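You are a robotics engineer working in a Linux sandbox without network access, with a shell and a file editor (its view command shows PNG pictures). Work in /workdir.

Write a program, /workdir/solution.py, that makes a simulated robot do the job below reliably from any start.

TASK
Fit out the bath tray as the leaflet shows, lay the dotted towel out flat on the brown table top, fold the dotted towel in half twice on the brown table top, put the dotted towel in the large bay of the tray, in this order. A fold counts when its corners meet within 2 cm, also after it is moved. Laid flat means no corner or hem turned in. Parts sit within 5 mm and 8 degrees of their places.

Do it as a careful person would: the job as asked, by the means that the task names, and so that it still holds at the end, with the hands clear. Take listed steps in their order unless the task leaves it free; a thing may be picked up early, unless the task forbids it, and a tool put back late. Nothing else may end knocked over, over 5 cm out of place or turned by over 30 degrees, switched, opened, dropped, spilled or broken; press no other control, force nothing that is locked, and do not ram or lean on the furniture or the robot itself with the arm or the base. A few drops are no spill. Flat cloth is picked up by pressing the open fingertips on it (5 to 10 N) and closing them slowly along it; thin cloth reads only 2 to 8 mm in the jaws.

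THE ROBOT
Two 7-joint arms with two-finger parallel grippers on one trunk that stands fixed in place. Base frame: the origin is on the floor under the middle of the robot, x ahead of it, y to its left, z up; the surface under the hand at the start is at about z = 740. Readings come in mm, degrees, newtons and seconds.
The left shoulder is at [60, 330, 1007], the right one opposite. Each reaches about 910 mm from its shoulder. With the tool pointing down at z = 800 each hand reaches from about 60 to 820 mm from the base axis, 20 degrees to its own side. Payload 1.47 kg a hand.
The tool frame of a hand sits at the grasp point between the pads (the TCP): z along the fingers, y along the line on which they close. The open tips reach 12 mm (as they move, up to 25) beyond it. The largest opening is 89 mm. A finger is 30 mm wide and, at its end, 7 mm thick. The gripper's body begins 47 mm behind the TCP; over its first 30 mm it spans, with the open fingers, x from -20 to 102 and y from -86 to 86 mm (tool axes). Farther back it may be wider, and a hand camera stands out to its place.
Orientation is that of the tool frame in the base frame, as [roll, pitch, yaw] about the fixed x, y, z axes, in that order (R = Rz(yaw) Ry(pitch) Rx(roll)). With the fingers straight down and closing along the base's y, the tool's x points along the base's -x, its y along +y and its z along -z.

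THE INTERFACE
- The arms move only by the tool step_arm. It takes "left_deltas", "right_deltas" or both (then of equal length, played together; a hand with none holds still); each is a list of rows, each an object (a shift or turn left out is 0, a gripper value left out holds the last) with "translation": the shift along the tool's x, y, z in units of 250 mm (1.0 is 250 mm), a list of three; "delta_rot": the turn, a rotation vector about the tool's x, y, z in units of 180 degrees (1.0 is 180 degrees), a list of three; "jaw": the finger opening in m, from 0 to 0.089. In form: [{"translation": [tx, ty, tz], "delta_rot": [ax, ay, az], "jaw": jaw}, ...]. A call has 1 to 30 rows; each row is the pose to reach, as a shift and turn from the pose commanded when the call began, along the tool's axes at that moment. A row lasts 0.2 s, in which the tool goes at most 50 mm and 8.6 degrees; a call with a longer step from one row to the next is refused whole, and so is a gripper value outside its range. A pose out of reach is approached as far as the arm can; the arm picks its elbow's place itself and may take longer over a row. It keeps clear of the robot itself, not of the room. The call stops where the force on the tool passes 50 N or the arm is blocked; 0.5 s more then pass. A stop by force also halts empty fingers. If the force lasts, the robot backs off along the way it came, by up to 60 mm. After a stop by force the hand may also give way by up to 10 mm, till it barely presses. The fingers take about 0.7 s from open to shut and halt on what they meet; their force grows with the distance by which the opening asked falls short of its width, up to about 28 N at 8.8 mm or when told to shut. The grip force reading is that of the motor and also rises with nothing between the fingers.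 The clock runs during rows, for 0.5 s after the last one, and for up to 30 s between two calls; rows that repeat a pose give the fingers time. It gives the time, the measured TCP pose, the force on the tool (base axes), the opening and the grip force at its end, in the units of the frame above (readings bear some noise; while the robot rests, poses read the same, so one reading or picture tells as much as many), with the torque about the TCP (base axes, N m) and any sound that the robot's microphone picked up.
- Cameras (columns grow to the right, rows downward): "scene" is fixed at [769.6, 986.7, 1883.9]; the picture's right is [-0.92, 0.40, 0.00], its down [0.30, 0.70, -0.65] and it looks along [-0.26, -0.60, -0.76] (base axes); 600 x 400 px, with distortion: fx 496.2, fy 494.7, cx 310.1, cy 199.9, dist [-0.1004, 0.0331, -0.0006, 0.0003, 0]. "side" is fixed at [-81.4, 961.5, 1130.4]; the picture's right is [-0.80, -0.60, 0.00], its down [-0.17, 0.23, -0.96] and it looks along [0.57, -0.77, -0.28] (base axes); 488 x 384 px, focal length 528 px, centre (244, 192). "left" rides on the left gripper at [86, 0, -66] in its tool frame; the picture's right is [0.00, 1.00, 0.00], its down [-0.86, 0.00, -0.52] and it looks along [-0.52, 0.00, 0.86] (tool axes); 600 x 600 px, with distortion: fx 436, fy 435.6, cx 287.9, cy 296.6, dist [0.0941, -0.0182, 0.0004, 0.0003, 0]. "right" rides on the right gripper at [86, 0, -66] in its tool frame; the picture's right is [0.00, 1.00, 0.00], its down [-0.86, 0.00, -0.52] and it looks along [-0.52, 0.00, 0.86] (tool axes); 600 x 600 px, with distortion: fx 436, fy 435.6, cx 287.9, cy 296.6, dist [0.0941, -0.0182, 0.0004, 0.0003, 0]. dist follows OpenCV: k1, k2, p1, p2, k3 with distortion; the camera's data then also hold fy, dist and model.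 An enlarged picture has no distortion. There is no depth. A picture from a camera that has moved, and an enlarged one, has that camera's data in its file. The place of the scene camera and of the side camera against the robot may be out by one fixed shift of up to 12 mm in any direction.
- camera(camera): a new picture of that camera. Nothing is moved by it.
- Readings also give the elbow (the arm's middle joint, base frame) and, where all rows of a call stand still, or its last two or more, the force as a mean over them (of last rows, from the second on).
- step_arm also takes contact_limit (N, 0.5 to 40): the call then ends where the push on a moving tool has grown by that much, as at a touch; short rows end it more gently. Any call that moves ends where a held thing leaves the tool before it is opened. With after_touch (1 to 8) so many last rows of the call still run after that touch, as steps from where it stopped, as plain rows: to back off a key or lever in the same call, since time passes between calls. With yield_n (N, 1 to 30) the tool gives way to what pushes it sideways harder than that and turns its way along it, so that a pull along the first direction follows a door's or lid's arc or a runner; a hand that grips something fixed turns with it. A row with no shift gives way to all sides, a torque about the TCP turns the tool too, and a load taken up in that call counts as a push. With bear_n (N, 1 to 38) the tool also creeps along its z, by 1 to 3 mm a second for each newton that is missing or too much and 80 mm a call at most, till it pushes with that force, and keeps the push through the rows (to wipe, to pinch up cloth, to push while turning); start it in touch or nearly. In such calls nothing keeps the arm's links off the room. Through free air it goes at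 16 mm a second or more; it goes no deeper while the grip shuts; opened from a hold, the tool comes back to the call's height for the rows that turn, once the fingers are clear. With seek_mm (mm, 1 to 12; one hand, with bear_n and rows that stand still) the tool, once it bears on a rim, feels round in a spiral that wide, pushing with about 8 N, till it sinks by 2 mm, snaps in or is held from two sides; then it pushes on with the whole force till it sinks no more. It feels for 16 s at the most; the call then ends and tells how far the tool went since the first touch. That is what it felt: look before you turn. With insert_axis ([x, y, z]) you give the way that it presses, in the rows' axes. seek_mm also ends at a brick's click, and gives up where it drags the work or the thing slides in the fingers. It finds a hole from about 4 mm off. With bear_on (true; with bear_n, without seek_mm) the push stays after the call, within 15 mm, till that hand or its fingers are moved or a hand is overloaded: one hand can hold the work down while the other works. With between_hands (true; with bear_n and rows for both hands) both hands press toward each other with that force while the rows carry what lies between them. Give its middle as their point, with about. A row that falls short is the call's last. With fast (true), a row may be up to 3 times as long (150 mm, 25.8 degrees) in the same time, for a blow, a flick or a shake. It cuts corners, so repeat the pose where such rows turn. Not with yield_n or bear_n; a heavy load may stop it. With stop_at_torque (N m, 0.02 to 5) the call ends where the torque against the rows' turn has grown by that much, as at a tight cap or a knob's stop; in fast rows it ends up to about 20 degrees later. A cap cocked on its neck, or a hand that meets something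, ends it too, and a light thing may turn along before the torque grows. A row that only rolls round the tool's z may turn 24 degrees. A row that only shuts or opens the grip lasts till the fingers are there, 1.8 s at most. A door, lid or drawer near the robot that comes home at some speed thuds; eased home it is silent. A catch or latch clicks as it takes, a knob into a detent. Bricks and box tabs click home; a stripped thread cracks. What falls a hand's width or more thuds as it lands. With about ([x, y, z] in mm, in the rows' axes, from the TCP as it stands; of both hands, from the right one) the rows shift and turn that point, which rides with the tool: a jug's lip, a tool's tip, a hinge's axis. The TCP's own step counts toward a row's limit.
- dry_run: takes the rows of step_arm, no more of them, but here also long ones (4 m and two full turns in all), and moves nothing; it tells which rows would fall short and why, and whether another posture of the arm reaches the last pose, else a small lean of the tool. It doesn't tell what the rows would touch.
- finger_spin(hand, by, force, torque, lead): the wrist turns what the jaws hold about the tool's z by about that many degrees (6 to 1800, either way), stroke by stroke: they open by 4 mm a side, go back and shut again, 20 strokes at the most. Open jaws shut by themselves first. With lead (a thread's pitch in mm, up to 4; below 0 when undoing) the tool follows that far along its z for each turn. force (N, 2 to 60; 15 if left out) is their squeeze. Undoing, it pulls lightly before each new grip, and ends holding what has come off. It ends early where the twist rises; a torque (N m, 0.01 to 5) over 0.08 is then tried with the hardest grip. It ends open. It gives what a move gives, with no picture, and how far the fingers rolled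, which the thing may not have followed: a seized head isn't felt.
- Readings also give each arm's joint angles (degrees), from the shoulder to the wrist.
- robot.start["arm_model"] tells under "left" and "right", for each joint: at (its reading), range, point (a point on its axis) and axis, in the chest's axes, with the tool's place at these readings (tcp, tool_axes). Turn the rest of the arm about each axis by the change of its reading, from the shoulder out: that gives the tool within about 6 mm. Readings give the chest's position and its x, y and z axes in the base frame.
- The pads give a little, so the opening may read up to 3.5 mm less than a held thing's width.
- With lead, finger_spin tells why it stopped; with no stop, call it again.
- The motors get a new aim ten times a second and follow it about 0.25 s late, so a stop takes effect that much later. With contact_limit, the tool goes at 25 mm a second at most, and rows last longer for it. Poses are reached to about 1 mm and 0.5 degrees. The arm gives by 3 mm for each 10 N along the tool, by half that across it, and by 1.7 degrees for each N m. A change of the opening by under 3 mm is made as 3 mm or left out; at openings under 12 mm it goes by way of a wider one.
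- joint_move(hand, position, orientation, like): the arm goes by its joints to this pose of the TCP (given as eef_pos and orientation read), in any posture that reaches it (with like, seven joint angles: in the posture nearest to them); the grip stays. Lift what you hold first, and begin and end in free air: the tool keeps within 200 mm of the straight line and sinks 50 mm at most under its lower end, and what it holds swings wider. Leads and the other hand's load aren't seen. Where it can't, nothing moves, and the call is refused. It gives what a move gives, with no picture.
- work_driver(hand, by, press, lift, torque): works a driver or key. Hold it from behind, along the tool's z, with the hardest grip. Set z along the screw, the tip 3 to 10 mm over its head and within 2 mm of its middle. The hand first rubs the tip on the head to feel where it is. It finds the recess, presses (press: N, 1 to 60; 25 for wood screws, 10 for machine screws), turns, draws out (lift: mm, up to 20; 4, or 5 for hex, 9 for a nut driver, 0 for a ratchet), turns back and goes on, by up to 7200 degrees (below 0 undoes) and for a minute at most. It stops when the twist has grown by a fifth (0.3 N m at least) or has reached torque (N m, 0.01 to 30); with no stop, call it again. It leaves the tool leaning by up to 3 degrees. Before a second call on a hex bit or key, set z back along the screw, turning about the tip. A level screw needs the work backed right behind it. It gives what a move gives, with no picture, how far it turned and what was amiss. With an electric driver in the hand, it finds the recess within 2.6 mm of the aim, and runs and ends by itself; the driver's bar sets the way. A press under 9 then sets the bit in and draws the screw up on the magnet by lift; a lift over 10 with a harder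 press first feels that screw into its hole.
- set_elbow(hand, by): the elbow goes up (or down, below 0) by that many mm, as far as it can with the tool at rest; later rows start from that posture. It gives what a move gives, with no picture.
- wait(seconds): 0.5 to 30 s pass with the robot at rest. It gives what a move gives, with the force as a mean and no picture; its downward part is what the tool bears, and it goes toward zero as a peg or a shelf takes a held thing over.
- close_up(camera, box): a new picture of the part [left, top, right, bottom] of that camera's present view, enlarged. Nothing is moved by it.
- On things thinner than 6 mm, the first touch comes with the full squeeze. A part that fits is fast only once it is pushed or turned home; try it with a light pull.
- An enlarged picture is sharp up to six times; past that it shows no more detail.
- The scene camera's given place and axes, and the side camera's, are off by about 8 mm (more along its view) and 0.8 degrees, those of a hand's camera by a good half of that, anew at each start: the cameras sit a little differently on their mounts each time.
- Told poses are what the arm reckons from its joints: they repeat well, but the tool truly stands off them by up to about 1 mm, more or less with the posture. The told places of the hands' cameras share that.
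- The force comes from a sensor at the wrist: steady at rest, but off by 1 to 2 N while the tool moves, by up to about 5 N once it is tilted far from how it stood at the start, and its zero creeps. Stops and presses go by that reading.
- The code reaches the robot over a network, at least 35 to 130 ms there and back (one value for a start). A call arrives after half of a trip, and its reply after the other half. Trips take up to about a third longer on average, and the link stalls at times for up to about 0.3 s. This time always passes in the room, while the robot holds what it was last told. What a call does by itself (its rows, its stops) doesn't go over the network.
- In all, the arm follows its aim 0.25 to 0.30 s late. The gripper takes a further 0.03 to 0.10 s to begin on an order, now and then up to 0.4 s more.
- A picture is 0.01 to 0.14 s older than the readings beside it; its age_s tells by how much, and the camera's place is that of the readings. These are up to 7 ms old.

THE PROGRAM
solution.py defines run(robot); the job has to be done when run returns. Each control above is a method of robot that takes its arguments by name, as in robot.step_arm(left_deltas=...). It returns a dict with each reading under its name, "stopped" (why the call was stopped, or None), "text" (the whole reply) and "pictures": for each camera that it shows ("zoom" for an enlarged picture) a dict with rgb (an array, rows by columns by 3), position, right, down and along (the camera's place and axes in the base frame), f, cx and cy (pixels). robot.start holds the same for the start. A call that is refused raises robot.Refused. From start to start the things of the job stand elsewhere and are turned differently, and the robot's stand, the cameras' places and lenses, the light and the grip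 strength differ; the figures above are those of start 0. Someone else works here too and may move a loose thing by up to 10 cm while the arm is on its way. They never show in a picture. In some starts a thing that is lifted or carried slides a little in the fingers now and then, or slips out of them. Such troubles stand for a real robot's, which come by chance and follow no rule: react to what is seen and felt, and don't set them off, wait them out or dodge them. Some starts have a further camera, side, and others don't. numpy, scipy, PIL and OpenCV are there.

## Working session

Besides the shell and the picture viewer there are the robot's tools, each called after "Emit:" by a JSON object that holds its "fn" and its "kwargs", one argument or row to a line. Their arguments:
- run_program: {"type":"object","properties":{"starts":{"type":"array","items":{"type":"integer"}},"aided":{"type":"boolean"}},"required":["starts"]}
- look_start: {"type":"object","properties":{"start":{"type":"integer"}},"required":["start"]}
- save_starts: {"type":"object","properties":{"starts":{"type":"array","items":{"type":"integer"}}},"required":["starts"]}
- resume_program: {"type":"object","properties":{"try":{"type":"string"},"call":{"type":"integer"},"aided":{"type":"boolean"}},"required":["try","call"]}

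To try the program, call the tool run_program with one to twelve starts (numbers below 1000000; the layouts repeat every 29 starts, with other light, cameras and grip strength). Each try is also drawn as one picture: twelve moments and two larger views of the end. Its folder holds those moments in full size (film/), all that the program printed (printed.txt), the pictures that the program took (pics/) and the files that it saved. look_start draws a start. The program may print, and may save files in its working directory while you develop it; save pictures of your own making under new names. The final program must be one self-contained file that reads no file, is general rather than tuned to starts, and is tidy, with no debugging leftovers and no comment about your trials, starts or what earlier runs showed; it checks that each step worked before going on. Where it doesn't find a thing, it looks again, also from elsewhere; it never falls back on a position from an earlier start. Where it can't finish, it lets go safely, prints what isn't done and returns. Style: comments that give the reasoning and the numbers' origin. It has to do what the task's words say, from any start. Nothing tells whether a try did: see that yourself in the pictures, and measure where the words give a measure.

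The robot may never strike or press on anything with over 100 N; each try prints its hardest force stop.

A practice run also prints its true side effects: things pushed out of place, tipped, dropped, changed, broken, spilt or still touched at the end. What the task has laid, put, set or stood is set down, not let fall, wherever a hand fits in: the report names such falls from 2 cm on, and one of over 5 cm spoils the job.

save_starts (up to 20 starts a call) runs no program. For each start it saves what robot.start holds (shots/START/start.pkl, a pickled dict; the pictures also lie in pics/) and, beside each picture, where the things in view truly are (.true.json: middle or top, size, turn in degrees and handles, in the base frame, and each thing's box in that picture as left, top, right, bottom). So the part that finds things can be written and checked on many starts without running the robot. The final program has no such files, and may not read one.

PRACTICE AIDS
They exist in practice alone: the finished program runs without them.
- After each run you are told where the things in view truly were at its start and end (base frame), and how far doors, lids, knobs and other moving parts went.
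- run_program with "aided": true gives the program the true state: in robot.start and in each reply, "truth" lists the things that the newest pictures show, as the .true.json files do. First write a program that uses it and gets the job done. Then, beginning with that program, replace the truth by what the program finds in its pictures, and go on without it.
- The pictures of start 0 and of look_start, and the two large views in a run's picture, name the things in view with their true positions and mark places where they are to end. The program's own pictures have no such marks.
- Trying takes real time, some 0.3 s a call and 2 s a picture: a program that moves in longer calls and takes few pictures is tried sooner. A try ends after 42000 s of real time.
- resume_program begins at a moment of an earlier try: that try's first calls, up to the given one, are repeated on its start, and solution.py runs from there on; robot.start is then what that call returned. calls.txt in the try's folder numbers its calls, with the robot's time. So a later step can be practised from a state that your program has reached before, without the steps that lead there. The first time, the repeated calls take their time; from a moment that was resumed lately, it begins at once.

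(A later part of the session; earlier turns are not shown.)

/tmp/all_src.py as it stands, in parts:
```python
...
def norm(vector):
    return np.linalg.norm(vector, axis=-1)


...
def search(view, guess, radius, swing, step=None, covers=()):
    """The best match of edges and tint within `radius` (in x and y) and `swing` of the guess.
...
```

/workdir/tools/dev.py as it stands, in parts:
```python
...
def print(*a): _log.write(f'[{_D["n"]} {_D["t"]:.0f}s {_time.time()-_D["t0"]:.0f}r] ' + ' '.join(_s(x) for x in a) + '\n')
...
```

```bash
cd /workdir; grep -n "" runs/058_start423/log.txt | sed -n '/> stow/,$p' | cut -c1-230 | tail -42
```

```text
629:[336 734s 1963r]   recheck True <tray [575.7,-348.4,761.0] y0.3 t0.0 s-1.00> true[575.0,-350.0,761.0] y0.0 t0
630:[336 734s 1963r] > take_by_faces [<pt 419,47 a-45 s1.00 f1.0>] [right:S[<pt 368,-32 a1 s1.00 f1.0>,-1] l45 b25] 747.6
631:[336 734s 1963r] > slide {right:<pt 463,-31 a1 s1.00 f1.0>} {right:[[-53.6,0.0]]} 747.6 0
632:[337 738s 1966r]   . step_ r10 [463.6,-32.5,829.2,-268.9,0.0,-0.3] F[-0.3,0.5,0.3] w0.0 g22 q[29,17,7,120,-4,44,128]
633:[338 739s 1967r]   . step_ r1 [462.5,-31.4,787.5,-269.0,-0.1,0.2] F[-0.1,0.4,0.6] w0.0 g22 q[30,22,7,121,-4,37,128]
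634:[339 741s 1977r]   . step_ r6 [463.6,-30.2,767.8,-269.0,0.1,0.3] F[-0.1,-0.3,1.9] w0.0 g22 q[30,24,6,121,-4,34,129]
635:[339 741s 1977r]   . stopped: stopped in row 6 (right hand): the force on the tool changed by as much as was asked; the 
636:[340 744s 2000r]   . step_ r11 [408.3,-31.8,781.7,-268.9,0.0,-0.4] F[-0.1,0.2,0.3] w0.0 g23 q[33,16,7,131,-4,33,133]
637:[341 745s 2001r]   . step_ r2 [409.7,-30.8,858.4,-268.9,0.1,-0.1] F[-0.2,0.4,0.6] w0.0 g23 q[32,7,8,128,-2,45,131]
638:[342 752s 2005r]   . step_ r30 [384.1,-31.4,849.2,-88.6,44.7,1.0] F[-0.4,0.4,-0.2] w88.7 g0 q[36,-1,16,148,-88,33,38]
639:[343 752s 2006r]   look right view74
640:[343 752s 2006r]   side [368.5,45.6] [0.0,-1.9] [[575,41,750],[558,52,751],[570,41,741],[573,44,745]]
641:[344 755s 2011r]   . step_ r11 [413.6,-31.9,739.5,-89.2,45.1,0.7] F[-0.1,0.3,0.2] w88.7 g0 q[35,23,15,139,-112,39,62]
642:[345 757s 2022r]   . step_ r7 [416.7,-33.4,784.8,-88.6,45.2,1.2] F[-0.3,0.3,0.2] w88.7 g0 q[33,14,15,141,-106,35,54]
643:[346 761s 2056r]   . step_ r16 [376.9,-32.9,763.1,-89.2,45.4,0.7] F[0.7,-0.2,3.3] w4.8 g19 q[37,16,17,145,-106,40,60]
644:[346 761s 2056r] > take
645:[347 761s 2058r]   look right view75
646:[347 761s 2058r] PEEK held [[572,41,751],[555,52,751],[567,41,741],[570,43,745]] {right:[394,-33,741]}
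647:[348 768s 2125r]   . step_ r30 [445.7,-262.4,1069.1,-209.2,-0.4,0.1] F[-0.3,0.3,0.1] w3.7 g27 q[0,-17,9,117,3,80,37]
648:[349 774s 2195r]   . step_ r30 [648.0,-378.9,807.4,-269.8,-14.9,-0.3] F[-0.4,0.2,0.2] w3.7 g28 q[-9,46,7,75,-6,74,89]
649:[350 775s 2205r]   . step_ r1 [648.2,-379.0,807.8,-269.9,-15.3,-0.4] F[-0.3,0.1,0.3] w25.5 g0 q[-9,46,7,74,-6,75,89]
650:[351 777s 2215r]   . step_ r6 [664.6,-378.3,875.2,-269.8,-15.0,0.1] F[-0.1,0.1,0.3] w25.5 g0 q[-8,46,6,63,-5,86,88]
651:[351 777s 2215r] > inspect
652:[352 781s 2218r]   . step_ r17 [500.3,-378.3,1040.9,-180.1,21.0,-0.0] F[-0.5,-0.2,0.1] w88.4 g0 q[-16,-23,8,134,8,48,-13]
653:[353 781s 2219r]   look right view76
654:[353 781s 2219r]   tops [<C+ 498,-469 a52 s1.00 f0.2>,<C+ 674,-461 a113 s0.79 f0.3>,<C- 497,-319 a-39 s0.82 f0.0>]
655:[353 781s 2219r] TOP view76 area 0.257 [[485,-466,755],[500,-468,758],[497,-470,749],[487,-462,749]] open 0.26 top 775.0  frame [[489,-468],[483,-309],[697,-452],[687,-296]] sides [209,204,159,156] blunt [4,3,2,0] tips [<pt 69
656:[353 781s 2219r]   askew 12.3 [9.3,-0.8] 3.7 0.6
657:[353 781s 2219r] DONE hems False gap 16.9 xy 15.1
658:[353 781s 2219r] > slide {right:<pt 500,-468 a45 s1.00 f1.0>} {right:[[0,0]]} 753.6 10
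659:[354 785s 2222r]   . step_ r12 [516.0,-454.3,837.7,-225.0,-16.6,-17.2] F[0.1,0.0,0.6] w0.0 g23 q[-20,21,14,112,-26,66,54]
660:[355 786s 2223r]   . step_ r1 [514.3,-453.8,794.9,-224.7,-17.2,-16.9] F[0.4,-0.2,0.4] w0.0 g23 q[-20,26,13,113,-28,61,56]
661:[356 788s 2234r]   . step_ r6 [513.5,-454.0,774.7,-225.3,-16.9,-16.6] F[-0.4,0.1,2.5] w0.0 g23 q[-19,28,12,113,-29,58,57]
662:[356 788s 2234r]   . stopped: stopped in row 6 (right hand): the force on the tool changed by as much as was asked; the 
663:[357 790s 2247r]   . step_ r6 [513.2,-453.6,788.9,-224.8,-17.2,-17.3] F[-0.1,0.1,0.3] w0.0 g23 q[-19,26,13,113,-29,60,57]
664:[358 791s 2249r]   . step_ r2 [513.9,-454.1,864.1,-225.1,-16.9,-16.7] F[0.0,-0.1,-0.2] w0.0 g23 q[-19,19,13,111,-24,69,52]
665:[359 794s 2251r]   . step_ r12 [511.5,-381.3,1041.4,-179.7,21.2,-0.3] F[-0.5,-0.1,0.2] w88.7 g0 q[-17,-20,9,132,8,47,-13]
666:[360 794s 2253r]   look right view77
667:[360 794s 2253r]   tops [<C+ 498,-469 a52 s1.00 f0.2>,<C+ 674,-461 a113 s0.80 f0.3>,<C- 496,-319 a-38 s0.84 f0.0>]
668:[360 794s 2253r] TOP view77 area 0.257 [[485,-466,754],[500,-468,758],[497,-470,749],[487,-462,748]] open 0.26 top 775.0  frame [[488,-468],[483,-309],[696,-452],[686,-296]] sides [209,204,159,157] blunt [4,0,1,0] tips [<pt 69
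669:[360 794s 2253r] PATTED gap 17.5 xy 15.1
670:[360 794s 2253r] END
```

```bash
cd /workdir; python3 tools/dh.py 058_start408 | cut -c1-210 | tail -70; sed -n 1,80p exp/r.py
```

```text
ROOM [538.2,93.8] [24.0,200.2]
[223] v49 0.24  >takepp S439 >lay_open
[248] v52 0.61  >takeC S348
[272] v55 1.01 539,495|227,474^12|248,69|527,105^17 [314,324,410,407] [1,4,14,2] >iron
[279] v56 1.02 539,495|227,474^12|248,69|560,89^22 [323,324,410,409] [2,4,3,2] >fold >faces35 >slide !!the left hand fell short.
[296] v58 1.01 482,531|171,469|246,71|552,130^21 [320,313,413,410] [1,4,3,2] >fold >faces35 >slide !!the left hand fell short.
[313] v60 1.01 484,532|173,478|239,78|547,132^21 [316,314,413,407] [2,4,6,2] >fold >faces35 !!the left hand fell short.
[326] v62 1.01 484,532|173,478|239,78|547,132^21 [303,314,413,408] [1,4,2,2] >fold >faces35 !!the left hand fell short. >unfold
[340] v64 0.97 484,532|173,478|239,78|547,132^21 [272,312,412,412] [1,2,0,2] >takep >draw_out
[355] v66 0.38  >takeCC S283 >lay_open
[378] v69 0.54  >takep S441 >lay_open
[394] v71 0.52  >takep S345
[413] v73 0.88 497,488|287,487|240,99|516,125 [318,255,405,400] [1,9,31,7]
[416] v74 0.88 497,488|287,487|240,99|516,125 [316,256,405,401] [0,9,29,8] >takeCp S343
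[441] v77 1.01 240,517|545,483^12|538,91|257,146 [319,322,412,406] [30,0,4,13] >iron >iron
[455] v78 1.01 240,517|552,490|538,91|261,150 [317,321,408,408] [28,0,4,6] >iron
[463] v79 1.00 240,517|552,490|538,91|262,152 [317,321,405,408] [28,1,4,5] >takepp S328
[491] v83 1.00 536,474|248,426|248,43|525,113 [323,322,411,409] [1,18,43,3] >iron >iron
[502] v84 1.00 536,474|250,425|248,43|527,112 [324,320,410,408] [1,18,39,2] >iron >iron
[513] v85 1.01 537,475|250,425|249,43|530,110 [325,321,409,412] [1,18,37,2] >takepp S340
[538] v88 1.01 244,517|532,459^16|534,90^10|252,142 [320,318,417,409] [31,2,3,19] >iron >iron
[553] v90 1.02 219,491|512,439^19|505,61|219,119 [323,325,417,413] [29,2,3,22] >iron


# ---- resume experiment helpers
def resumed(robot, run):
    cell = Cell(robot); load_state(cell, f'/workdir/runs/{run}_start{START}/state.pkl'); f = Folder(cell); f.folds = 0
    f.centre = np.array(true('dotted towel')['centre'][:2], float); return cell, f
def peek(cell, tag):
    for cam in ('scene', 'left', 'right'):
        cell.call('camera', camera=cam)
        if true('dotted towel'): break
    print('PEEK', tag, _tw())
def tcorners(): return np.array(true('dotted towel')['own_corners'], float)
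def stroke(cell, hand, place, inward, gap, start=60, end=-15, step=12):
    ps = [Pinch(hand, Tip(place, inward), fc, 36) for fc in (1, -1)]
    p = min(ps, key=lambda p: abs(p.pose[3] - cell.pose(hand)[3]) + 1000 * (1 - p.inward @ p.tip.inward)); h = p.pose[3]
    P = lambda d, z: tip_pose(hand, at_height(p.tip.bite(d), TABLE + z), h)
    cell.travel(hand, P(13, 120), 0); cell.look(hand)
    cell.move({hand: [P(start, 20), P(start, gap)]}); cell.move({hand: [P(end, gap)]}, step=step); cell.move({hand: [P(end, 30), P(13, 120)]}); cell.look(hand)
def _hung(self):
    for h in self.holds: self.cell.look(h)
    self.cell.call('camera', camera='side' if 'side' in _pickle.load(open(f'/workdir/shots/{START}/start.pkl', 'rb'))['pictures'] else 'scene'); print('PEEK hung', _tw())
def closeups(f, places, z=5):
    for p in places: f.cell.look_at('left', at_height(p, TABLE + z), 200, 180, 15)
def calibrate_left(cell):
    keep = dict(cell.things); cell.look('left'); cell.look_from('left', *LOOKOUTS['left'][0]); shapes = [k for k in (DISH, SOAP, GREEN, ORANGE) if true(k)]
    for k in shapes: cell.things[k] = Thing(k, true(k)['centre'], turn(UP * (true(k)['yaw'] + 90)))
    cell.calibrate('left', cell.circle_over('left', cell.things[DISH].centre, 290), shapes); cell.things = keep; print('PEEK mount', str(cell.cameras['left'].mount.round(3).tolist())); save_state(cell)
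def pk(cell, tag):
    for cam in ('side', 'scene'):
        try: pic = cell.call('camera', camera=cam)['pictures'][cam]
        except Trouble: continue
        t = true('dotted towel')
        if t:
            d = np.array(t['centre']) - pic['position']; u, v = (pic['f'] * (d @ pic[k]) / (d @ pic['along']) + pic[c] for k, c in (('right', 'cx'), ('down', 'cy'))); r = pic['f'] * ZOOM / norm(d); H, W = pic['rgb'].shape[:2]
            try: z = cell.call('close_up', camera=cam, box=[int(max(u - r, 0)), int(max(v - r, 0)), int(min(u + r, W)), int(min(v + r, H))])['pictures']['zoom']['rgb']
            except Trouble: continue
            cv2.imwrite(f'z_{tag}_{cam}.png', z[..., ::-1]); return
ZOOM = 220
def old_trail(hand, end, way, drop, heading, base=TABLE, thick=8, extra=60):
    marks = [(drop + extra + 25, drop + 30), (drop * .8 + extra * .6, .8 * drop), (0.42 * drop + extra * .3, 0.38 * drop), (25, thick + 14), (0, thick)]
    return [tip_pose(hand, at_height(end - back * way, base + h), heading) for back, h in marks]
def touch(cell, hand, pose):
    cell.glide({hand: shifted(pose, -4 * UP)}, step=3.5, contact_limit=3)
    p = lifted_to(pose, cell.place(hand)[2] + 0.3 * max(cell.force(hand)[2], 0)); print('PEEK touch', p[2] - tip_length(cell.opening(hand)) - TABLE); return p
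def near_heading(cell, hand, point, angle, period=180):
    hs = [in_range(hand, [*at_height(point, TABLE), angle + k, 0, 0]) for k in range(0, 360, period)]
    ok = [p for p in hs if abs(wrist_roll(hand, p)) < 155 and clearance(shifted(p, 25 * UP), 40, cell.obstacles()) > 5] or hs
    return min((p[3] for p in ok), key=lambda h: abs(h - cell.pose(hand)[3]))
def tug(cell, pts, by):
    line = unit(pts['left'] - pts['right']); P = {}
    for h in SIDE:
        P[h] = tip_pose(h, at_height(pts[h], TABLE), near_heading(cell, h, pts[h], angle_of(line), 90)); cell.travel(h, shifted(P[h], 60 * UP), 0)
    cell.move({h: shifted(P[h], 12 * UP) for h in SIDE})
    P = {h: shifted(touch(cell, h, P[h]), -2 * UP) for h in SIDE}
    cell.move({h: [shifted(P[h], [*line * SIDE[h] * d / 2, z]) for d, z in ((0, 0), (0, 0), (by, 0), (by, 0), (by, 0), (by - 6, 0), (by - 6, 0), (by - 6, 8), (by - 6, 16))] for h in SIDE}, step=9)
    cell.move({h: shifted(cell.pose(h), 70 * UP) for h in SIDE})
def iron(cell, hand, tip, start=52, press=1.8):
    h = near_heading(cell, hand, tip.place, angle_of(tip.inward) + 90); P = tip_pose(hand, at_height(tip.bite(start), TABLE), h)
    cell.travel(hand, shifted(P, 60 * UP), 0); cell.move({hand: shifted(P, 12 * UP)}); P = shifted(touch(cell, hand, P), -press * UP)
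    ops = np.r_[0, np.arange(12, 61, 12), 60]
    cell.play({hand: [shifted(P, [*-tip.inward * o / 2, tip_length(o) - tip_length(0)]) for o in ops]}, ops)
    cell.move({hand: shifted(cell.pose(hand), 110 * UP)}); cell.look(hand)
def pats(cell, spots, height):
    ways = {h: [tip_pose(h, at_height(p, height + z), cell.pose(h)[3]) for p in ps for z in (35, 8, 0, 0, 35)] for h, ps in spots.items()}
    cell.move(ways, opening=0)
def pin_stroke(cell, hand, tip, pin, press=0.4):
    o = OTHER[hand]; P = {}
    for h, pt in ((o, pin), (hand, tip.bite(55))):
        P[h] = tip_pose(h, at_height(pt, TABLE), near_heading(cell, h, pt, angle_of(tip.inward) + 90)); cell.travel(h, shifted(P[h], 60 * UP), 0)
    cell.move({h: shifted(P[h], 12 * UP) for h in SIDE})
    P = {h: touch(cell, h, P[h]) for h in SIDE}; cell.look(hand)
    for out in (25, 40, 70):
        cell.move({o: [shifted(P[o], -3.5 * UP)], hand: [shifted(P[hand], [*-tip.inward * out, -press])]}, step=7); cell.look(hand)
    cell.move({h: shifted(cell.pose(h), 70 * UP) for h in SIDE}); cell.look(hand); peek(cell, 'stroked')
```

```bash
cd /workdir; awk '/^\[(279|28[0-9]|29[0-9]|30[0-9]|31[0-3]) /' runs/058_start408/log.txt | cut -c1-330 | head -70
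```

```text
[279 613s 1307r]   look left view56
[279 613s 1308r] TOP view56 area 1.016 [[539,495,741],[227,474,752],[248,69,744],[560,89,762]] open 0.98 top 762.0  frame [[248,69],[220,478],[570,85],[544,492]] sides [323,324,410,409] blunt [2,4,3,2] tips [<C- 246,68 a49 s1.00 f1.0>,<C- 539,492 a-132 s1.00 f1.0>,<C+ 224,481 a-47 s0.75 f1.0>]
[279 613s 1308r] > fold [<pt 248,69 a49 s1.00 f1.0>,<pt 220,478 a-41 s1.00 f1.0>]
[279 613s 1308r] > take_by_faces [<pt 248,69 a49 s1.00 f1.0>,<pt 220,478 a-41 s1.00 f1.0>] [right:[<pt 248,69 a49 s1.00 f1.0>,-1] 46,left:S[<pt 170,474 a-45 s1.00 f1.0>,-1] l35 b15]
[279 613s 1308r] > slide {left:<pt 261,440 a-45 s1.00 f1.0>} {left:[[-52.3,5.8]]} 741.9 0
[280 616s 1310r]   . step_ l9 [261.6,440.2,824.3,224.6,0.1,-0.0] F[0.1,-0.1,0.3] w0.0 g20 q[-24,-37,-7,175,-6,42,20]
[281 618s 1312r]   . step_ l1 [262.5,440.5,782.2,225.1,0.2,0.1] F[0.1,0.1,0.7] w0.0 g20 q[-24,-25,-7,177,-6,28,20]
[282 619s 1316r]   . step_ l6 [261.5,440.2,765.8,225.1,0.2,0.1] F[-0.6,0.3,3.0] w0.0 g20 q[-24,-19,-7,177,-6,22,20]
[282 619s 1316r]   . stopped: stopped in row 6 (left hand): the force on the tool changed by as much as was asked; the c
[283 622s 1328r]   . step_ l11 [209.8,448.0,782.9,224.9,-6.7,-5.0] F[0.4,0.2,0.4] w0.0 g21 q[-30,-29,-12,177,-9,40,13]
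[284 623s 1329r]   . step_ l2 [211.0,447.5,857.5,224.8,-6.1,-4.9] F[0.2,0.1,0.5] w0.0 g20 q[-29,-46,-10,171,-8,63,13]
[285 625s 1331r]   . step_ l5 [185.6,458.7,845.7,225.3,24.7,-24.6] F[1.0,1.1,1.7] w88.8 g0 q[-41,-50,-49,174,-5,62,-24]
[286 625s 1332r]   look left view57
[286 625s 1332r]   side [170.2,477.2] [0.0,-6.6] [[482,531,741],[171,469,737],[246,71,744],[552,130,761]]
[287 627s 1333r]   . step_ l9 [185.2,451.9,779.2,224.8,24.7,-24.8] F[0.9,0.9,1.8] w88.8 g0 q[-30,-33,-62,177,-3,43,-34]
[287 627s 1333r] Trying again: the left hand fell short.
[287 627s 1333r] > recover
[288 628s 1334r]   . step_ l1 [185.3,451.9,779.4,224.9,24.6,-24.7] F[0.9,0.9,1.7] w88.8 g0 q[-30,-33,-62,177,-3,43,-34]
[289 630s 1335r]   . step_ l4 [165.3,472.2,889.9,224.9,24.6,-24.5] F[1.4,1.1,1.7] w88.8 g0 q[-44,-54,-45,167,-4,74,-23]
[290 632s 1337r]   . step_ l6 [251.6,641.5,1019.5,229.5,0.4,-0.3] F[0.1,0.0,0.4] w88.8 g0 q[-31,-24,-23,130,-9,73,0]
[291 633s 1338r]   . step_ l2 [252.2,640.2,1100.2,229.4,0.4,-0.2] F[0.1,0.0,0.5] w88.8 g0 q[-30,-24,-22,116,-8,86,-1] r2 [377.5,-388.5,1100.5,-310.8,-0.0,0.1] F[0.3,0.3,0.0] w88.8 g0 q[0,-30,-8,123,-4,87,124]
[292 637s 1340r]   . joint r0 [461.8,-329.2,1128.6,-180.2,20.0,-0.1] F[0.2,-0.2,0.3] w88.8 g0 q[-13,-31,10,125,7,66,-5]
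[293 638s 1341r]   . joint l0 [461.1,329.5,1128.3,180.2,19.8,0.3] F[-0.1,0.7,0.6] w88.8 g0 q[-13,-31,9,125,6,66,-5]
[293 638s 1341r] > smooth
[294 640s 1343r]   . step_ r4 [379.6,-389.2,1019.8,-190.4,0.3,0.0] F[0.2,0.4,0.1] w88.8 g0 q[-17,-30,5,136,3,74,-3]
[295 642s 1344r]   . step_ l4 [314.6,281.1,1159.4,179.8,21.1,0.1] F[-0.1,0.2,0.7] w88.8 g0 q[-8,-58,10,134,9,83,0]
[296 642s 1345r]   look left view58
[296 642s 1346r] TOP view58 area 1.013 [[482,531,741],[171,469,737],[246,71,744],[552,130,761]] open 0.98 top 761.0  frame [[246,71],[177,479],[561,127],[486,529]] sides [320,313,413,410] blunt [1,4,3,2] tips [<C- 245,70 a56 s1.00 f1.0>,<C- 483,530 a-125 s1.00 f1.0>,<C+ 558,124 a141 s0.94 f1.0>,<pt 174,470 a-21 s0.16 f1.0>]
[296 642s 1346r] > fold [<pt 246,71 a56 s1.00 f1.0>,<pt 169,479 a-34 s1.00 f1.0>]
[296 642s 1346r] > take_by_faces [<pt 246,71 a56 s1.00 f1.0>,<pt 169,479 a-34 s1.00 f1.0>] [right:[<pt 246,71 a56 s1.00 f1.0>,-1] 46,left:S[<pt 170,476 a-45 s1.00 f1.0>,-1] l35 b15]
[296 642s 1346r] > slide {left:<pt 211,441 a-45 s1.00 f1.0>} {left:[[2.1,10.3]]} 741.9 0
[297 645s 1349r]   . step_ l10 [213.0,441.6,825.6,224.8,-6.2,-5.1] F[0.3,0.5,0.9] w0.0 g19 q[-34,-41,-3,175,-2,54,10]
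[298 646s 1349r]   . step_ l1 [214.4,443.1,784.4,224.8,-6.9,-4.9] F[0.2,0.1,0.1] w0.0 g19 q[-34,-29,-3,177,-3,40,10]
[299 648s 1354r]   . step_ l6 [214.7,443.2,767.3,225.3,-6.5,-4.6] F[0.1,0.0,2.1] w0.0 g18 q[-34,-23,-3,178,-3,34,11]
[299 648s 1354r]   . stopped: stopped in row 6 (left hand): the force on the tool changed by as much as was asked; the c
[300 650s 1362r]   . step_ l7 [215.2,452.1,781.6,224.8,-6.5,-4.5] F[0.7,0.1,0.4] w0.0 g18 q[-35,-27,-4,176,-4,38,10]
[301 651s 1363r]   . step_ l2 [215.7,453.1,857.4,225.3,-6.3,-4.6] F[0.6,0.2,0.3] w0.0 g19 q[-35,-44,-4,170,-3,61,10]
[302 653s 1365r]   . step_ l5 [185.7,460.9,845.0,224.9,24.9,-25.0] F[1.3,0.8,1.7] w88.8 g0 q[-44,-45,-43,173,2,61,-29]
[303 653s 1366r]   look left view59
[303 653s 1366r]   side [170.2,485.5] [0.0,-0.7] [[484,532,741],[173,478,740],[239,78,744],[547,132,761]]
[304 655s 1367r]   . step_ l9 [191.9,453.5,754.6,224.9,24.6,-24.9] F[0.7,1.3,1.6] w88.8 g0 q[-17,-21,-66,176,17,35,-49]
[304 655s 1367r] Trying again: the left hand fell short.
[304 655s 1367r] > recover
[305 656s 1368r]   . step_ l1 [192.0,453.6,754.7,224.9,24.6,-24.9] F[0.6,1.3,1.7] w88.8 g0 q[-18,-21,-65,176,17,35,-49]
[306 658s 1369r]   . step_ l5 [172.0,473.9,889.4,225.0,24.6,-24.6] F[0.8,0.9,1.4] w88.8 g0 q[-48,-50,-39,167,2,72,-27]
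[307 660s 1371r]   . step_ l6 [253.5,640.9,1019.5,230.8,0.1,-0.1] F[0.0,-0.2,0.5] w88.8 g0 q[-38,-23,-17,130,-7,72,-1]
[308 661s 1372r]   . step_ l2 [253.7,641.2,1099.4,230.7,0.1,-0.1] F[0.4,0.1,-0.1] w88.8 g0 q[-38,-22,-16,116,-6,85,-2] r2 [379.5,-389.2,1100.0,-190.4,0.4,-0.1] F[0.6,0.2,-0.1] w88.8 g0 q[-17,-30,5,123,2,86,-3]
[309 663s 1373r]   . joint r0 [461.6,-330.4,1128.7,-180.2,19.9,-0.1] F[0.5,0.0,0.4] w88.8 g0 q[-12,-31,9,125,6,66,-5]
[310 665s 1375r]   . joint l0 [461.0,329.7,1128.4,180.0,19.9,0.3] F[-0.2,0.9,0.3] w88.8 g0 q[-14,-31,10,125,7,66,-6]
[310 665s 1375r] > smooth
[311 667s 1376r]   . step_ r4 [381.2,-388.6,1020.4,-190.5,0.1,-0.1] F[0.0,0.2,0.2] w88.8 g0 q[-16,-30,5,136,2,74,-2]
[312 669s 1378r]   . step_ l5 [283.9,302.3,1160.5,180.2,21.1,-0.1] F[0.2,0.3,0.5] w88.8 g0 q[-10,-64,7,135,9,88,-4]
[313 669s 1379r]   look left view60
[313 669s 1379r] TOP view60 area 1.011 [[484,532,741],[173,478,740],[239,78,744],[547,132,761]] open 0.98 top 761.0  frame [[238,79],[177,488],[550,128],[488,530]] sides [316,314,413,407] blunt [2,4,6,2] tips [<C- 237,78 a55 s1.00 f1.0>,<C- 485,532 a-126 s1.00 f1.0>,<pt 174,480 a-24 s0.15 f1.0>]
[313 669s 1379r] > fold [<pt 238,79 a54 s1.00 f1.0>,<pt 171,488 a-36 s1.00 f1.0>]
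[313 669s 1379r] > take_by_faces [<pt 238,79 a54 s1.00 f1.0>,<pt 171,488 a-36 s1.00 f1.0>] [right:[<pt 238,79 a54 s1.00 f1.0>,-1] 46,left:S[<pt 170,480 a-45 s1.00 f1.0>,-1] l35 b15]
```

```bash
cd /workdir; cat src/a_rig.py
```

```text
"""Fit out the bath tray, lay the dotted towel flat, fold it twice and stow it in the tray.

Everything is found with the two hand cameras: the fixed cameras stand anywhere in the room
and are often hidden by the arms. Lengths are in mm, angles in degrees, forces in N, and
places are in the base frame unless a comment says otherwise.
"""
import contextlib
import itertools

import cv2
import numpy as np
from scipy.optimize import least_squares
from scipy.spatial import cKDTree
from scipy.spatial.transform import Rotation

TABLE = 740.0                       # height of the table top, from the robot's description
SIDE = {'left': 1, 'right': -1}     # sign of y on each arm's own side
OTHER = {'left': 'right', 'right': 'left'}
UP = np.array([0.0, 0.0, 1.0])
OPEN = 89.0                         # the largest finger opening


class Trouble(Exception):
    """A step did not work; the caller looks again and tries anew."""


# A picture that shows nothing of use can also upset the arithmetic of a fit.
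TROUBLES = (Trouble, ValueError, cv2.error)


# ---------------------------------------------------------------------------------------------
# Geometry
# ---------------------------------------------------------------------------------------------

def norm(vector):
    return np.linalg.norm(vector, axis=-1)


def unit(vector):
    vector = np.asarray(vector, float)
    return vector / (norm(vector)[..., None] + 1e-12)


def angle_of(vector):
    return np.degrees(np.arctan2(vector[1], vector[0]))


def toward(angle):
    """The level unit vector(s) at this angle from the base's x."""
    return np.stack([np.cos(np.radians(angle)), np.sin(np.radians(angle))], -1)


def wrap(angle, period=360):
    return (angle + period / 2) % period - period / 2


def turn(vector):
    """Rotation matrix for a rotation vector in degrees."""
    return cv2.Rodrigues(np.radians(np.asarray(vector, float)))[0]


def at_height(xy, z):
    """Level point(s), or the x and y of 3-D ones, put at height z."""
    xy = np.asarray(xy, float)[..., :2]
    return np.concatenate([xy, np.broadcast_to(z, xy.shape[:-1])[..., None]], -1)


def grid(*axes):
    return np.stack(np.meshgrid(*axes, indexing='ij'), -1).reshape(-1, len(axes)).astype(float)


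# ---------------------------------------------------------------------------------------------
# The arms
#
# A pose is [x, y, z, heading, lean x, lean y]. The heading is the direction of the tool's -x
# (the way the hand camera looks) with the fingers down; the lean then tips the fingers toward
# the base's x and y. Headings are not wrapped: they follow the last joint through its range.
# ---------------------------------------------------------------------------------------------

def tool_axes(pose):
    return turn([pose[5], -pose[4], 0]) @ turn(UP * pose[3]) @ np.diag([-1.0, 1.0, -1.0])


def pose_from(place, axes, near):
    """The pose with these tool axes whose heading is within half a turn of `near`."""
    lean = unit(axes[:2, 2]) * np.degrees(np.arccos(np.clip(-axes[2, 2], -1, 1)))
    heading = angle_of(-turn([-lean[1], lean[0], 0]) @ axes[:, 0])
    return np.array([*place, near + wrap(heading - near), *lean])


def shifted(pose, shift):
    return np.array([*(np.asarray(pose[:3]) + shift), *pose[3:]])


def lifted_to(pose, z):
    return np.array([pose[0], pose[1], z, *pose[3:]])


def tip_length(opening):
    """How far the tips reach past the TCP: they swing on 55 mm links, from 12 (open) to 25."""
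    return np.sqrt(55 ** 2 - (opening / 2 - 9) ** 2) - 30


def shoulder(hand):
    return np.array([60.0, SIDE[hand] * 330.0, 1007.0])


def wrist_roll(hand, pose):
    """About the last joint's angle; it is 0 with the camera on the side away from the shoulder."""
    return SIDE[hand] * (pose[3] - angle_of(pose[:3] - shoulder(hand))) - 180


def in_range(hand, pose):
    """The same pose, with the heading that lies within the last joint's one turn."""
    pose = np.array(pose, float)
    roll = wrist_roll(hand, pose)
    pose[3] += SIDE[hand] * (wrap(roll) - roll)
    return pose


def off_the_stops(hand, pose):
    """About the same pose, turned back as far as needed to keep the last joint off its stops."""
    roll = wrist_roll(hand, pose)
    return pose + np.eye(6)[3] * SIDE[hand] * (np.clip(roll, -158, 158) - roll)


def spare_reach(hand, pose):
    """How much farther the arm could stretch.

    From arm_model: the wrist's centre lies 247 behind the TCP and 76 to the shoulder's side of
    the tool's axis, and upper arm and forearm are 649 long together.
    """
    along = tool_axes(pose)[:, 2]
    back = shoulder(hand) - (pose[:3] - 247 * along)
    return 649 - norm(back - 76 * unit(back - along * (back @ along)))


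def reachable(hand, pose):
    """Neither stretched out nor folded up, and 10 degrees short of the last joint's stops."""
    return 5 < spare_reach(hand, pose) < 505 and abs(wrist_roll(hand, pose)) < 165


class Arms:
    """Moves the hands through poses and keeps the latest readings."""

    def __init__(self, robot):
        self.robot = robot
        self.readings = robot.start

    def call(self, control, **arguments):
        try:
            reply = getattr(self.robot, control)(**arguments)
        except self.robot.Refused as refusal:
            raise Trouble(f'{control} was refused: {refusal}') from refusal
        if 'left_eef_pos' in reply:
            self.readings = reply
        return reply

    def place(self, hand):
        return np.array(self.readings[hand + '_eef_pos'])

    def axes(self, hand):
        angles = self.readings[hand + '_orientation']
        return Rotation.from_euler('xyz', angles, degrees=True).as_matrix()

    def opening(self, hand):
        return self.readings[hand + '_gripper_width']

    def force(self, hand):
        return np.array(self.readings[hand + '_contact_force'])

    def pose(self, hand):
        roll = self.readings[hand + '_joint angles'][6]
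        near = angle_of(self.place(hand) - shoulder(hand)) + SIDE[hand] * (180 + roll)
        return pose_from(self.place(hand), self.axes(hand), near)

    def row(self, hand, pose, opening):
        axes = self.axes(hand)
        spin = Rotation.from_matrix(axes.T @ tool_axes(pose)).as_rotvec() / np.pi
        row = {'translation': ((pose[:3] - self.place(hand)) @ axes / 250).tolist(),
               'delta_rot': spin.tolist()}
        if opening is not None:
            row['jaw'] = float(opening) / 1000
        return row

    def play(self, paths, openings, **options):
        """Run one pose a row, 30 rows a call; gives the reason if the robot stopped early."""
        for first in range(0, len(openings), 30):
            part = slice(first, first + 30)
            rows = {hand + '_deltas': [self.row(hand, *aim)
                                       for aim in zip(path[part], openings[part])]
                    for hand, path in paths.items()}
            stopped = self.call('step_arm', **rows, **options)['stopped']
            if stopped:
                return stopped
        return None

    def glide(self, ways, step=45.0, opening=None, **options):
        """Move each hand in straight lines through its poses, the hands keeping in step.

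        A row may go 50 mm and 8.6 degrees; the rest is room for the gap between the measured
        and the commanded pose.
        """
        ways = {hand: np.vstack([self.pose(hand), way]) for hand, way in ways.items()}
        legs = np.diff(list(ways.values()), axis=1)
        counts = np.maximum(norm(legs[..., :3]) / step,
                            (abs(legs[..., 3]) + norm(legs[..., 4:])) / 7.7).max(0)
        marks = np.concatenate([[0], np.cumsum(np.floor(counts) + 1)])
        ticks = np.arange(1, marks[-1] + 1)
        paths = {hand: np.stack([np.interp(ticks, marks, column) for column in way.T], 1)
                 for hand, way in ways.items()}
        return self.play(paths, [opening] * len(ticks), **options)

    def move(self, ways, slack=12, **options):
        """Glide, and insist on arriving."""
        stopped = self.glide(ways, **options)
        if stopped:
            raise Trouble(f'the move was stopped: {stopped}')
        for hand, way in ways.items():
            if norm(np.atleast_2d(way)[-1, :3] - self.place(hand)) > slack:
                raise Trouble(f'the {hand} hand fell short')

    def by_joints(self, hand, pose):
        """Go to a pose, or stay at it, with the elbow upright over the shoulder."""
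        angles = Rotation.from_matrix(tool_axes(pose)).as_euler('xyz', degrees=True)
        bearing = -SIDE[hand] * angle_of(pose[:3] - shoulder(hand))
        self.call('joint_move', hand=hand, position=pose[:3].tolist(), orientation=angles.tolist(),
                  like=[float(bearing), -20, 0, 110, 0, 70, float(wrist_roll(hand, pose))])

    def mind_elbow(self, hand):
        """As the hand turns, its elbow drifts sideways and down, toward whatever stands there."""
        aside = toward(angle_of(self.place(hand) - shoulder(hand)) + 90)
        if abs((self.readings[hand + '_elbow'] - shoulder(hand))[:2] @ aside) > 120:
            with contextlib.suppress(Trouble):
                self.call('set_elbow', hand=hand, by=300)

    def grip(self, opening, *hands):
        self.call('step_arm', **{hand + '_deltas': [{'jaw': opening / 1000}] for hand in hands})
```

```bash
cd /workdir; cat > tools/pk.py <<'E'
#!/usr/bin/env python3
"""pk.py glob..: first pick-up: which hand took the far end, spans, final corner assignment"""
import sys,re,glob,numpy as np
for g in sys.argv[1:]:
  for d in sorted(glob.glob('/workdir/runs/'+g)):
    try: L=open(d+'/log.txt').read().split('\n')
    except: continue
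    s=next((i for i,l in enumerate(L) if '> pick_up' in l),None)
    if s is None: continue
    out=[]; c=None
    for l in L[s:]:
        m=re.search(r'TOP .*area (\S+) (\[\[.*?\]\]) open',l)
        if m: c=np.array(eval(m[2]),float)
        if re.search(r'\] > take ',l):
            for h,x,y,f in re.findall(r'(left|right):\[<\S+ (-?\d+),(-?\d+) .*?>,(-?1)\]',l):
                dd=np.linalg.norm(c[:,:2]-[int(x),int(y)],axis=1); k=dd.argmin(); out.append(f'{h[0]}c{k}' +('' if dd[k]<25 else '?')+(f'({x},{y},{f})' if len(out)<2 else ''))
        m=re.search(r'\] > (lay_open|lay|draw_out|iron|fold|slide)\b',l)
        if m:
            out.append(m[1])
            if m[1]=='fold': break
    if c is not None:
        k=[np.argmin(c[:,:2]@v) for v in ([1,1],[1,-1],[-1,1],[-1,-1])]
        print(d.split('/')[-1][:3],d[-3:],' '.join(out)[:170].replace('lay_open lay','open'),'| NL c%d'%k[1])
E
python3 tools/pk.py '048_*' '055_*' '057_*' '058_*'
```

```text
057 350 rc3(212,-2,1) lc1(501,27,-1) lay_open lc0 iron slide fold | NL c1
057 353 slide rc3(440,-78,1) lc1? lay_open lc0 iron fold | NL c1
057 357 lc3(448,110,-1) rc1(715,51,1) lay_open lc2 iron iron iron slide iron iron slide fold | NL c3
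057 358 lc3(270,-68,-1) rc1(549,-96,1) lay_open lc2 iron iron fold | NL c3
057 364 rc3(288,46,1) lc1(546,-55,-1) lay_open lc0 iron slide fold | NL c0
057 369 lc3(429,-24,-1) rc1(693,-141,1) lay_open lc2 fold | NL c3
057 370 slide slide rc3 lc1? lay_open lc0 iron fold | NL c1
057 375 lc3(315,-133,-1) rc1(577,-148,1) lay_open lc2 iron iron fold | NL c3
057 377 lc3(342,140,-1) rc1(618,113,1) lay_open lc2 iron iron fold | NL c3
057 380 slide rc3?(432,-10,1) lc1? lay_open lc1 rc0 lc1 lay_open lc3 lc2 rc1 iron slide fold | NL c3
057 384 lc3(409,63,-1) rc1(712,-10,1) lay_open lc2 iron iron slide slide fold | NL c3
057 391 lc3(334,51,-1) rc1(620,-40,1) lay_open lc2 iron iron fold | NL c3
058 407 rc3(383,30,1) lc1(682,42,-1) lay_open lc0 iron fold | NL c1
058 408 rc3(214,-4,1) lc1(502,25,-1) lay_open lc0 iron fold | NL c1
058 409 rc3(391,-107,1) lc1(641,-32,-1) lay_open lc0 slide fold | NL c1
058 418 rc3(414,-6,1) lc1(694,26,-1) lay_open lc0 iron fold | NL c1
058 419 lc3(457,-7,-1) rc1(677,-152,1) lay_open lc2 slide fold | NL c3
058 423 lc3(443,29,-1) rc1(706,-62,1) lay_open lc2 iron fold | NL c3
058 424 lc3(399,46,-1) rc1(672,-27,1) lay_open lc2 iron iron fold | NL c3
058 425 lc3(444,8,-1) rc1(724,-16,1) lay_open lc1? lc2 rc1? lc3 rc0 fold | NL c2
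058 426 lc3(372,-7,-1) rc1(676,-20,1) lay_open lc2 fold | NL c3
058 430 lc3(417,104,-1) rc1(671,-36,1) lay_open lc2 iron fold | NL c3
058 432 rc3(326,-69,1) lc1(601,-19,-1) lay_open lc0 slide fold | NL c1
058 434 lc3(466,101,-1) rc1(731,-31,1) lay_open lc2 iron fold | NL c3
```

```bash
cd /workdir; python3 tools/dh.py 057_start364 | cut -c1-200 | head -14; python3 tools/dh.py 058_start425 | cut -c1-200 | head -8;  python3 tools/dh.py 058_start409 | cut -c1-200 | head -14; grep -h -E "askew|DONE" runs/058_start{407,419}/log.txt | cut -c1-120; grep -h "TOP" runs/058_start{407,419}/log.txt | grep -E "area 0.[23]" | sed -E 's/.*(view[0-9]+).*(sides.*blunt \S+).*/\1 \2/'
```

```text
ROOM [565.9,63.3] [0.0,220.2]
[194] v45 0.23  >takepp S439 >lay_open
[221] v48 0.58  >takep S337
[245] v51 0.99 568,456|246,443|279,31|548,73 [302,323,413,404] [1,2,14,1] >iron
[253] v52 1.00 568,457|246,443|279,31|556,62^15 [297,323,413,405] [1,2,1,1] >faces3545 >slide S355
[287] v56 1.01 226,434|549,469|591,69^24|282,22 [304,324,417,405] [0,1,1,2] >fold >faces3545 >slide held 227,460^20|547,451|523,37|235,56^12 stray[30.8,-6.4] stray[20.6,-4.0] >fold_again
[317] v64 0.51 289,470^14|285,468|299,58|309,66 [147,159,412,416] [1,2,2,1] >iron >fold_again
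[325] v65 0.51 289,471^14|285,469|296,56|315,70 [147,160,413,416] [2,1,2,1] >iron >fold_again
[332] v66 0.51 289,471^14|285,469|296,56|316,73 [147,159,413,416] [2,1,2,1] >unfold
[334] v67 0.52 289,471^14|285,469|296,56|316,73 [148,160,414,418] [2,1,2,1] >takepp S371
[364] v71 0.66 
[366] v72 0.66  >takepp S362
[397] v76 0.68 
[399] v77 0.68  >takeCp S343
ROOM [743.0,-57.0] [27.0,200.0]
[206] v47 0.24  >takepp S439 >lay_open
[231] v50 0.25  >takep !!the towel has moved.
[244] v52 0.28  >takepp S366
[275] v55 0.80 
[277] v56 0.80  >takepC S357
[302] v59 1.02 735,-50|416,-34|428,372|746,351 [321,318,414,411] [4,1,5,4] >fold >faces4545 >slide held 686,-40|373,-29^23|368,362^29|682,365 stray[12.8,12.2] stray[26.0,14.6] >fold_again
[331] v67 0.51 430,-39|425,-36|434,371|438,362 [161,156,413,414] [5,1,1,1] >faces45 >slide side 372,-38|368,-33|442,371^10|443,361 >takep held 381,-35^22|380,-37^25|439,362|441,354 stray[-0.4,-8.8] >s
ROOM [669.1,13.7] [3.0,221.1]
[252] v59 0.21  >takepp S439 >lay_open
[275] v62 0.56  >takeC S366
[301] v65 1.01 661,417|344,400|373,-11|681,27^13 [321,321,412,395] [1,1,7,3] >slide
[312] v66 1.02 664,421|345,397|377,-10|682,21^13 [319,322,408,406] [1,0,6,2] >fold >faces4545 >slide held 642,407|325,403^24|322,5^26|626,5^13 stray[24.2,20.6] stray[30.2,12.2] >fold_again
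[340] v74 0.52 396,433|396,439|381,34^14|396,27 [159,158,413,416] [3,2,0,1] >faces45 >slide side 404,434|405,440|318,37|332,30^-4 >takep held 404,418|405,423|322,36^21|342,29^11 stray[5.6,-13.6] >stow
[377] v83 0.26 392,65|392,69|387,65|405,62^16 [160,158,205,203] [2,2,0,2] >iron >stow
[383] v84 0.26 392,65|392,69|386,65|409,61^16 [160,160,204,203] [2,1,0,2] >unfold
[385] v85 0.26 392,65|392,69|386,65|409,61^16 [162,160,208,205] [1,0,0,2] >takep >draw_out
[400] v87 0.46  >takeCp S325
[430] v90 1.02 666,380|345,392|346,-21|657,8 [327,320,411,409] [2,0,30,4] >iron
[439] v92 1.02 678,365|357,362|377,-52|683,-11 [329,320,412,412] [2,0,33,3] >iron
[447] v93 1.02 681,362|359,361|377,-52|683,-11 [328,321,411,409] [2,1,33,3] >faces4545 >slide S346
[476] v96 0.99 337,390|653,403|673,6|377,-3^11 [314,324,414,385] [12,3,5,4] >iron
[298 691s 1534r]   askew 4.2 [-0.4,-0.4] 0.2 -1.4
[298 691s 1535r]   askew 5.7 [-0.4,2.6] 0.5 0.2
[339 782s 1941r]   askew 13.4 [0.2,-9.9] 9.4 -1.5
[373 876s 2179r]   askew 18.3 [-0.5,-15.3] 14.0 1.6
[403 960s 2487r]   askew 21.7 [-18.7,-0.3] 12.9 -0.2
[403 960s 2487r] DONE hems True gap 38.0 xy 36.6
[338 720s 1581r]   askew 6.8 [-3.0,1.4] 2.8 -4.1
[338 720s 1582r]   askew 18.6 [15.6,0.4] 1.8 1.0
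[345 734s 1608r]   askew 6.6 [-3.2,1.7] 2.3 -3.9
[345 734s 1608r]   askew 17.8 [14.7,1.2] 6.6 1.0
[385 818s 1973r]   askew 9.5 [-1.2,-5.6] 5.5 -2.1
[415 898s 2283r]   askew 5.4 [0.9,-2.2] 0.4 -3.9
[415 898s 2283r] DONE hems False gap 27.7 xy 27.7
view49 sides [428,497,278,79] blunt [148,256,20,4]
view72 sides [162,167,206,197] blunt [2,9,0,2]
view73 sides [161,168,204,197] blunt [2,9,0,2]
view74 sides [198,207,160,172] blunt [0,1,2,12]
view78 sides [160,173,207,198] blunt [2,14,1,2]
view79 sides [207,194,175,160] blunt [16,2,3,0]
view83 sides [200,208,161,181] blunt [0,2,2,13]
view61 sides [403,303,181,113] blunt [183,49,4,20]
view85 sides [162,166,202,200] blunt [0,1,1,3]
view86 sides [161,177,203,203] blunt [1,6,1,0]
view87 sides [199,204,161,175] blunt [1,1,3,5]
view91 sides [204,202,168,158] blunt [0,0,1,0]
view92 sides [206,202,168,158] blunt [2,0,1,0]
```

```bash
cd /workdir; cat tools/vload.py | head -30; grep -n "def load_state" -A14 tools/dev.py; grep -n "PLATE" src/*.py | head
```

```text
import pickle,glob,time,sys,os
src=''.join(open(f).read() for f in sorted(glob.glob('/workdir/src/[a-y]_*.py')))
open('/tmp/all_src.py','w').write(src)
exec(compile(src,'/tmp/all_src.py','exec'))
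from PIL import Image
NAMES={'bottle stand':STAND,'blue soap dish':DISH,'yuzu soap':SOAP,'small body wash bottle':GREEN,'small conditioner bottle':PLAIN,'small shampoo bottle':ORANGE,'cypress bath tray':TRAY}
def true_things(truth):
    return {NAMES[t['name']]:Thing(NAMES[t['name']],t['centre'],turn(UP*(t['yaw']+90))) for t in truth if t['name'] in NAMES}
def load(d):
    S=[s for s in pickle.load(open(d+'/shots.pkl','rb')) if any(s['pic'].get('dist',[0]))]
    cams={h:Camera() for h in SIDE}; V=[]; T={}; raw={}
    for s in S:
        v=View(s['pic'],cams[s['hand']],s['pos'],s['rot'],s['w']); v.tag=s['tag']; V.append(v)
        if v.camera.table_tones is None: v.camera.table_tones=np.median(tones(v.rgb[:360]).reshape(-1,3),0)
        T.update(true_things(s['truth'])); raw.update({t['name']:t for t in s['truth']})
    return V,T,raw
def draw(view,things,scale=1):
    im=cv2.resize(view.rgb.astype(np.uint8),None,fx=scale,fy=scale,interpolation=cv2.INTER_CUBIC)
    cs,_=cv2.findContours(view.open_sight,cv2.RETR_LIST,cv2.CHAIN_APPROX_NONE)
    cv2.drawContours(im,[c*scale for c in cs],-1,(255,0,255),1)
    for t in things:
        for p in view.project(t.world(visible_edges(view,t)[:,:3])):
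            cv2.circle(im,tuple(int(round(k)) for k in (p+.5)*scale-.5),1,(255,0,0),-1)
    return im
def tile(ims,cols,f,w=None):
    if w: ims=[cv2.resize(i,(w,w*i.shape[0]//i.shape[1]),interpolation=cv2.INTER_AREA) for i in ims]
    H=max(i.shape[0] for i in ims); W=max(i.shape[1] for i in ims)
    ims=[np.pad(i,((0,H-i.shape[0]),(0,W-i.shape[1]),(0,0))) for i in ims]
    while len(ims)%cols: ims.append(ims[0]*0)
    Image.fromarray(np.vstack([np.hstack(ims[k:k+cols]) for k in range(0,len(ims),cols)])).save(f)
56:def load_state(cell, f):
57-    s = _pickle.load(open(f, 'rb')); by = {k.name: k for k in _NAMES.values()}
58-    for h, (m, t) in s['cams'].items(): cell.cameras[h].mount, cell.cameras[h].table_tones = m, t
59-    cell.things = {by[n]: Thing(by[n], *v) for n, v in s['things'].items()}; cell.leaflet, cell.heap, cell.table_edge = s['leaflet'], s['heap'], s['edge']
60-_wrap(Arms, 'call', _called, True); _wrap(Cell, 'look', _looked, True)
61-_wrap(Cell, 'recheck', lambda s, r, v, k: print('  recheck', r, s.things[k], _tr(k)), True)
62-_wrap(Cell, 'matches', lambda s, r, v, k, rests: print('  matches', k, r[:4], _tr(k)), True)
63-_wrap(Cell, 'examine', lambda s, r, k, p: print('  examined', k, s.things.get(k), _tr(k)))
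64-_wrap(Cell, 'survey', lambda s, r: (save_state(s), print('surveyed', {h: c.mount for h, c in s.cameras.items()}, 'edge', s.table_edge, 'leaflet', s.leaflet[[0, 29], :2], *[f'\n      {_s(t)} {_tr(k)}' for k, t in s.things.items()])))
65-for _n in ('pick', 'set_down', 'insert', 'plan_tipping', 'recover'): _wrap(Fitter, _n)
66-_wrap(Fitter, 'lower', lambda s, r, *a: print('  lowered to', r), True)
67-_wrap(Fitter, 'fit_out', lambda s, r: (save_state(s.cell), print('FITTED')), True)
68-_wrap(Fitter, 'is_seated', lambda s, r, step: print('SEATED' if r else 'NOT SEATED', s.seat(*step), _tr(step[0])), True)
69-_confirm = confirm
70-def confirm(view, guess, radius, covers=(), freedom=RESTING, least=0.6):
src/e_cell.py:9:PLATE = grid(range(30, 151, 10), range(-330, 331, 10), [TABLE])  # on which the arms stand
src/h_towel.py:288:        edge, points = self.cell.table_edge, np.vstack([self.cell.obstacles(), PLATE])
```

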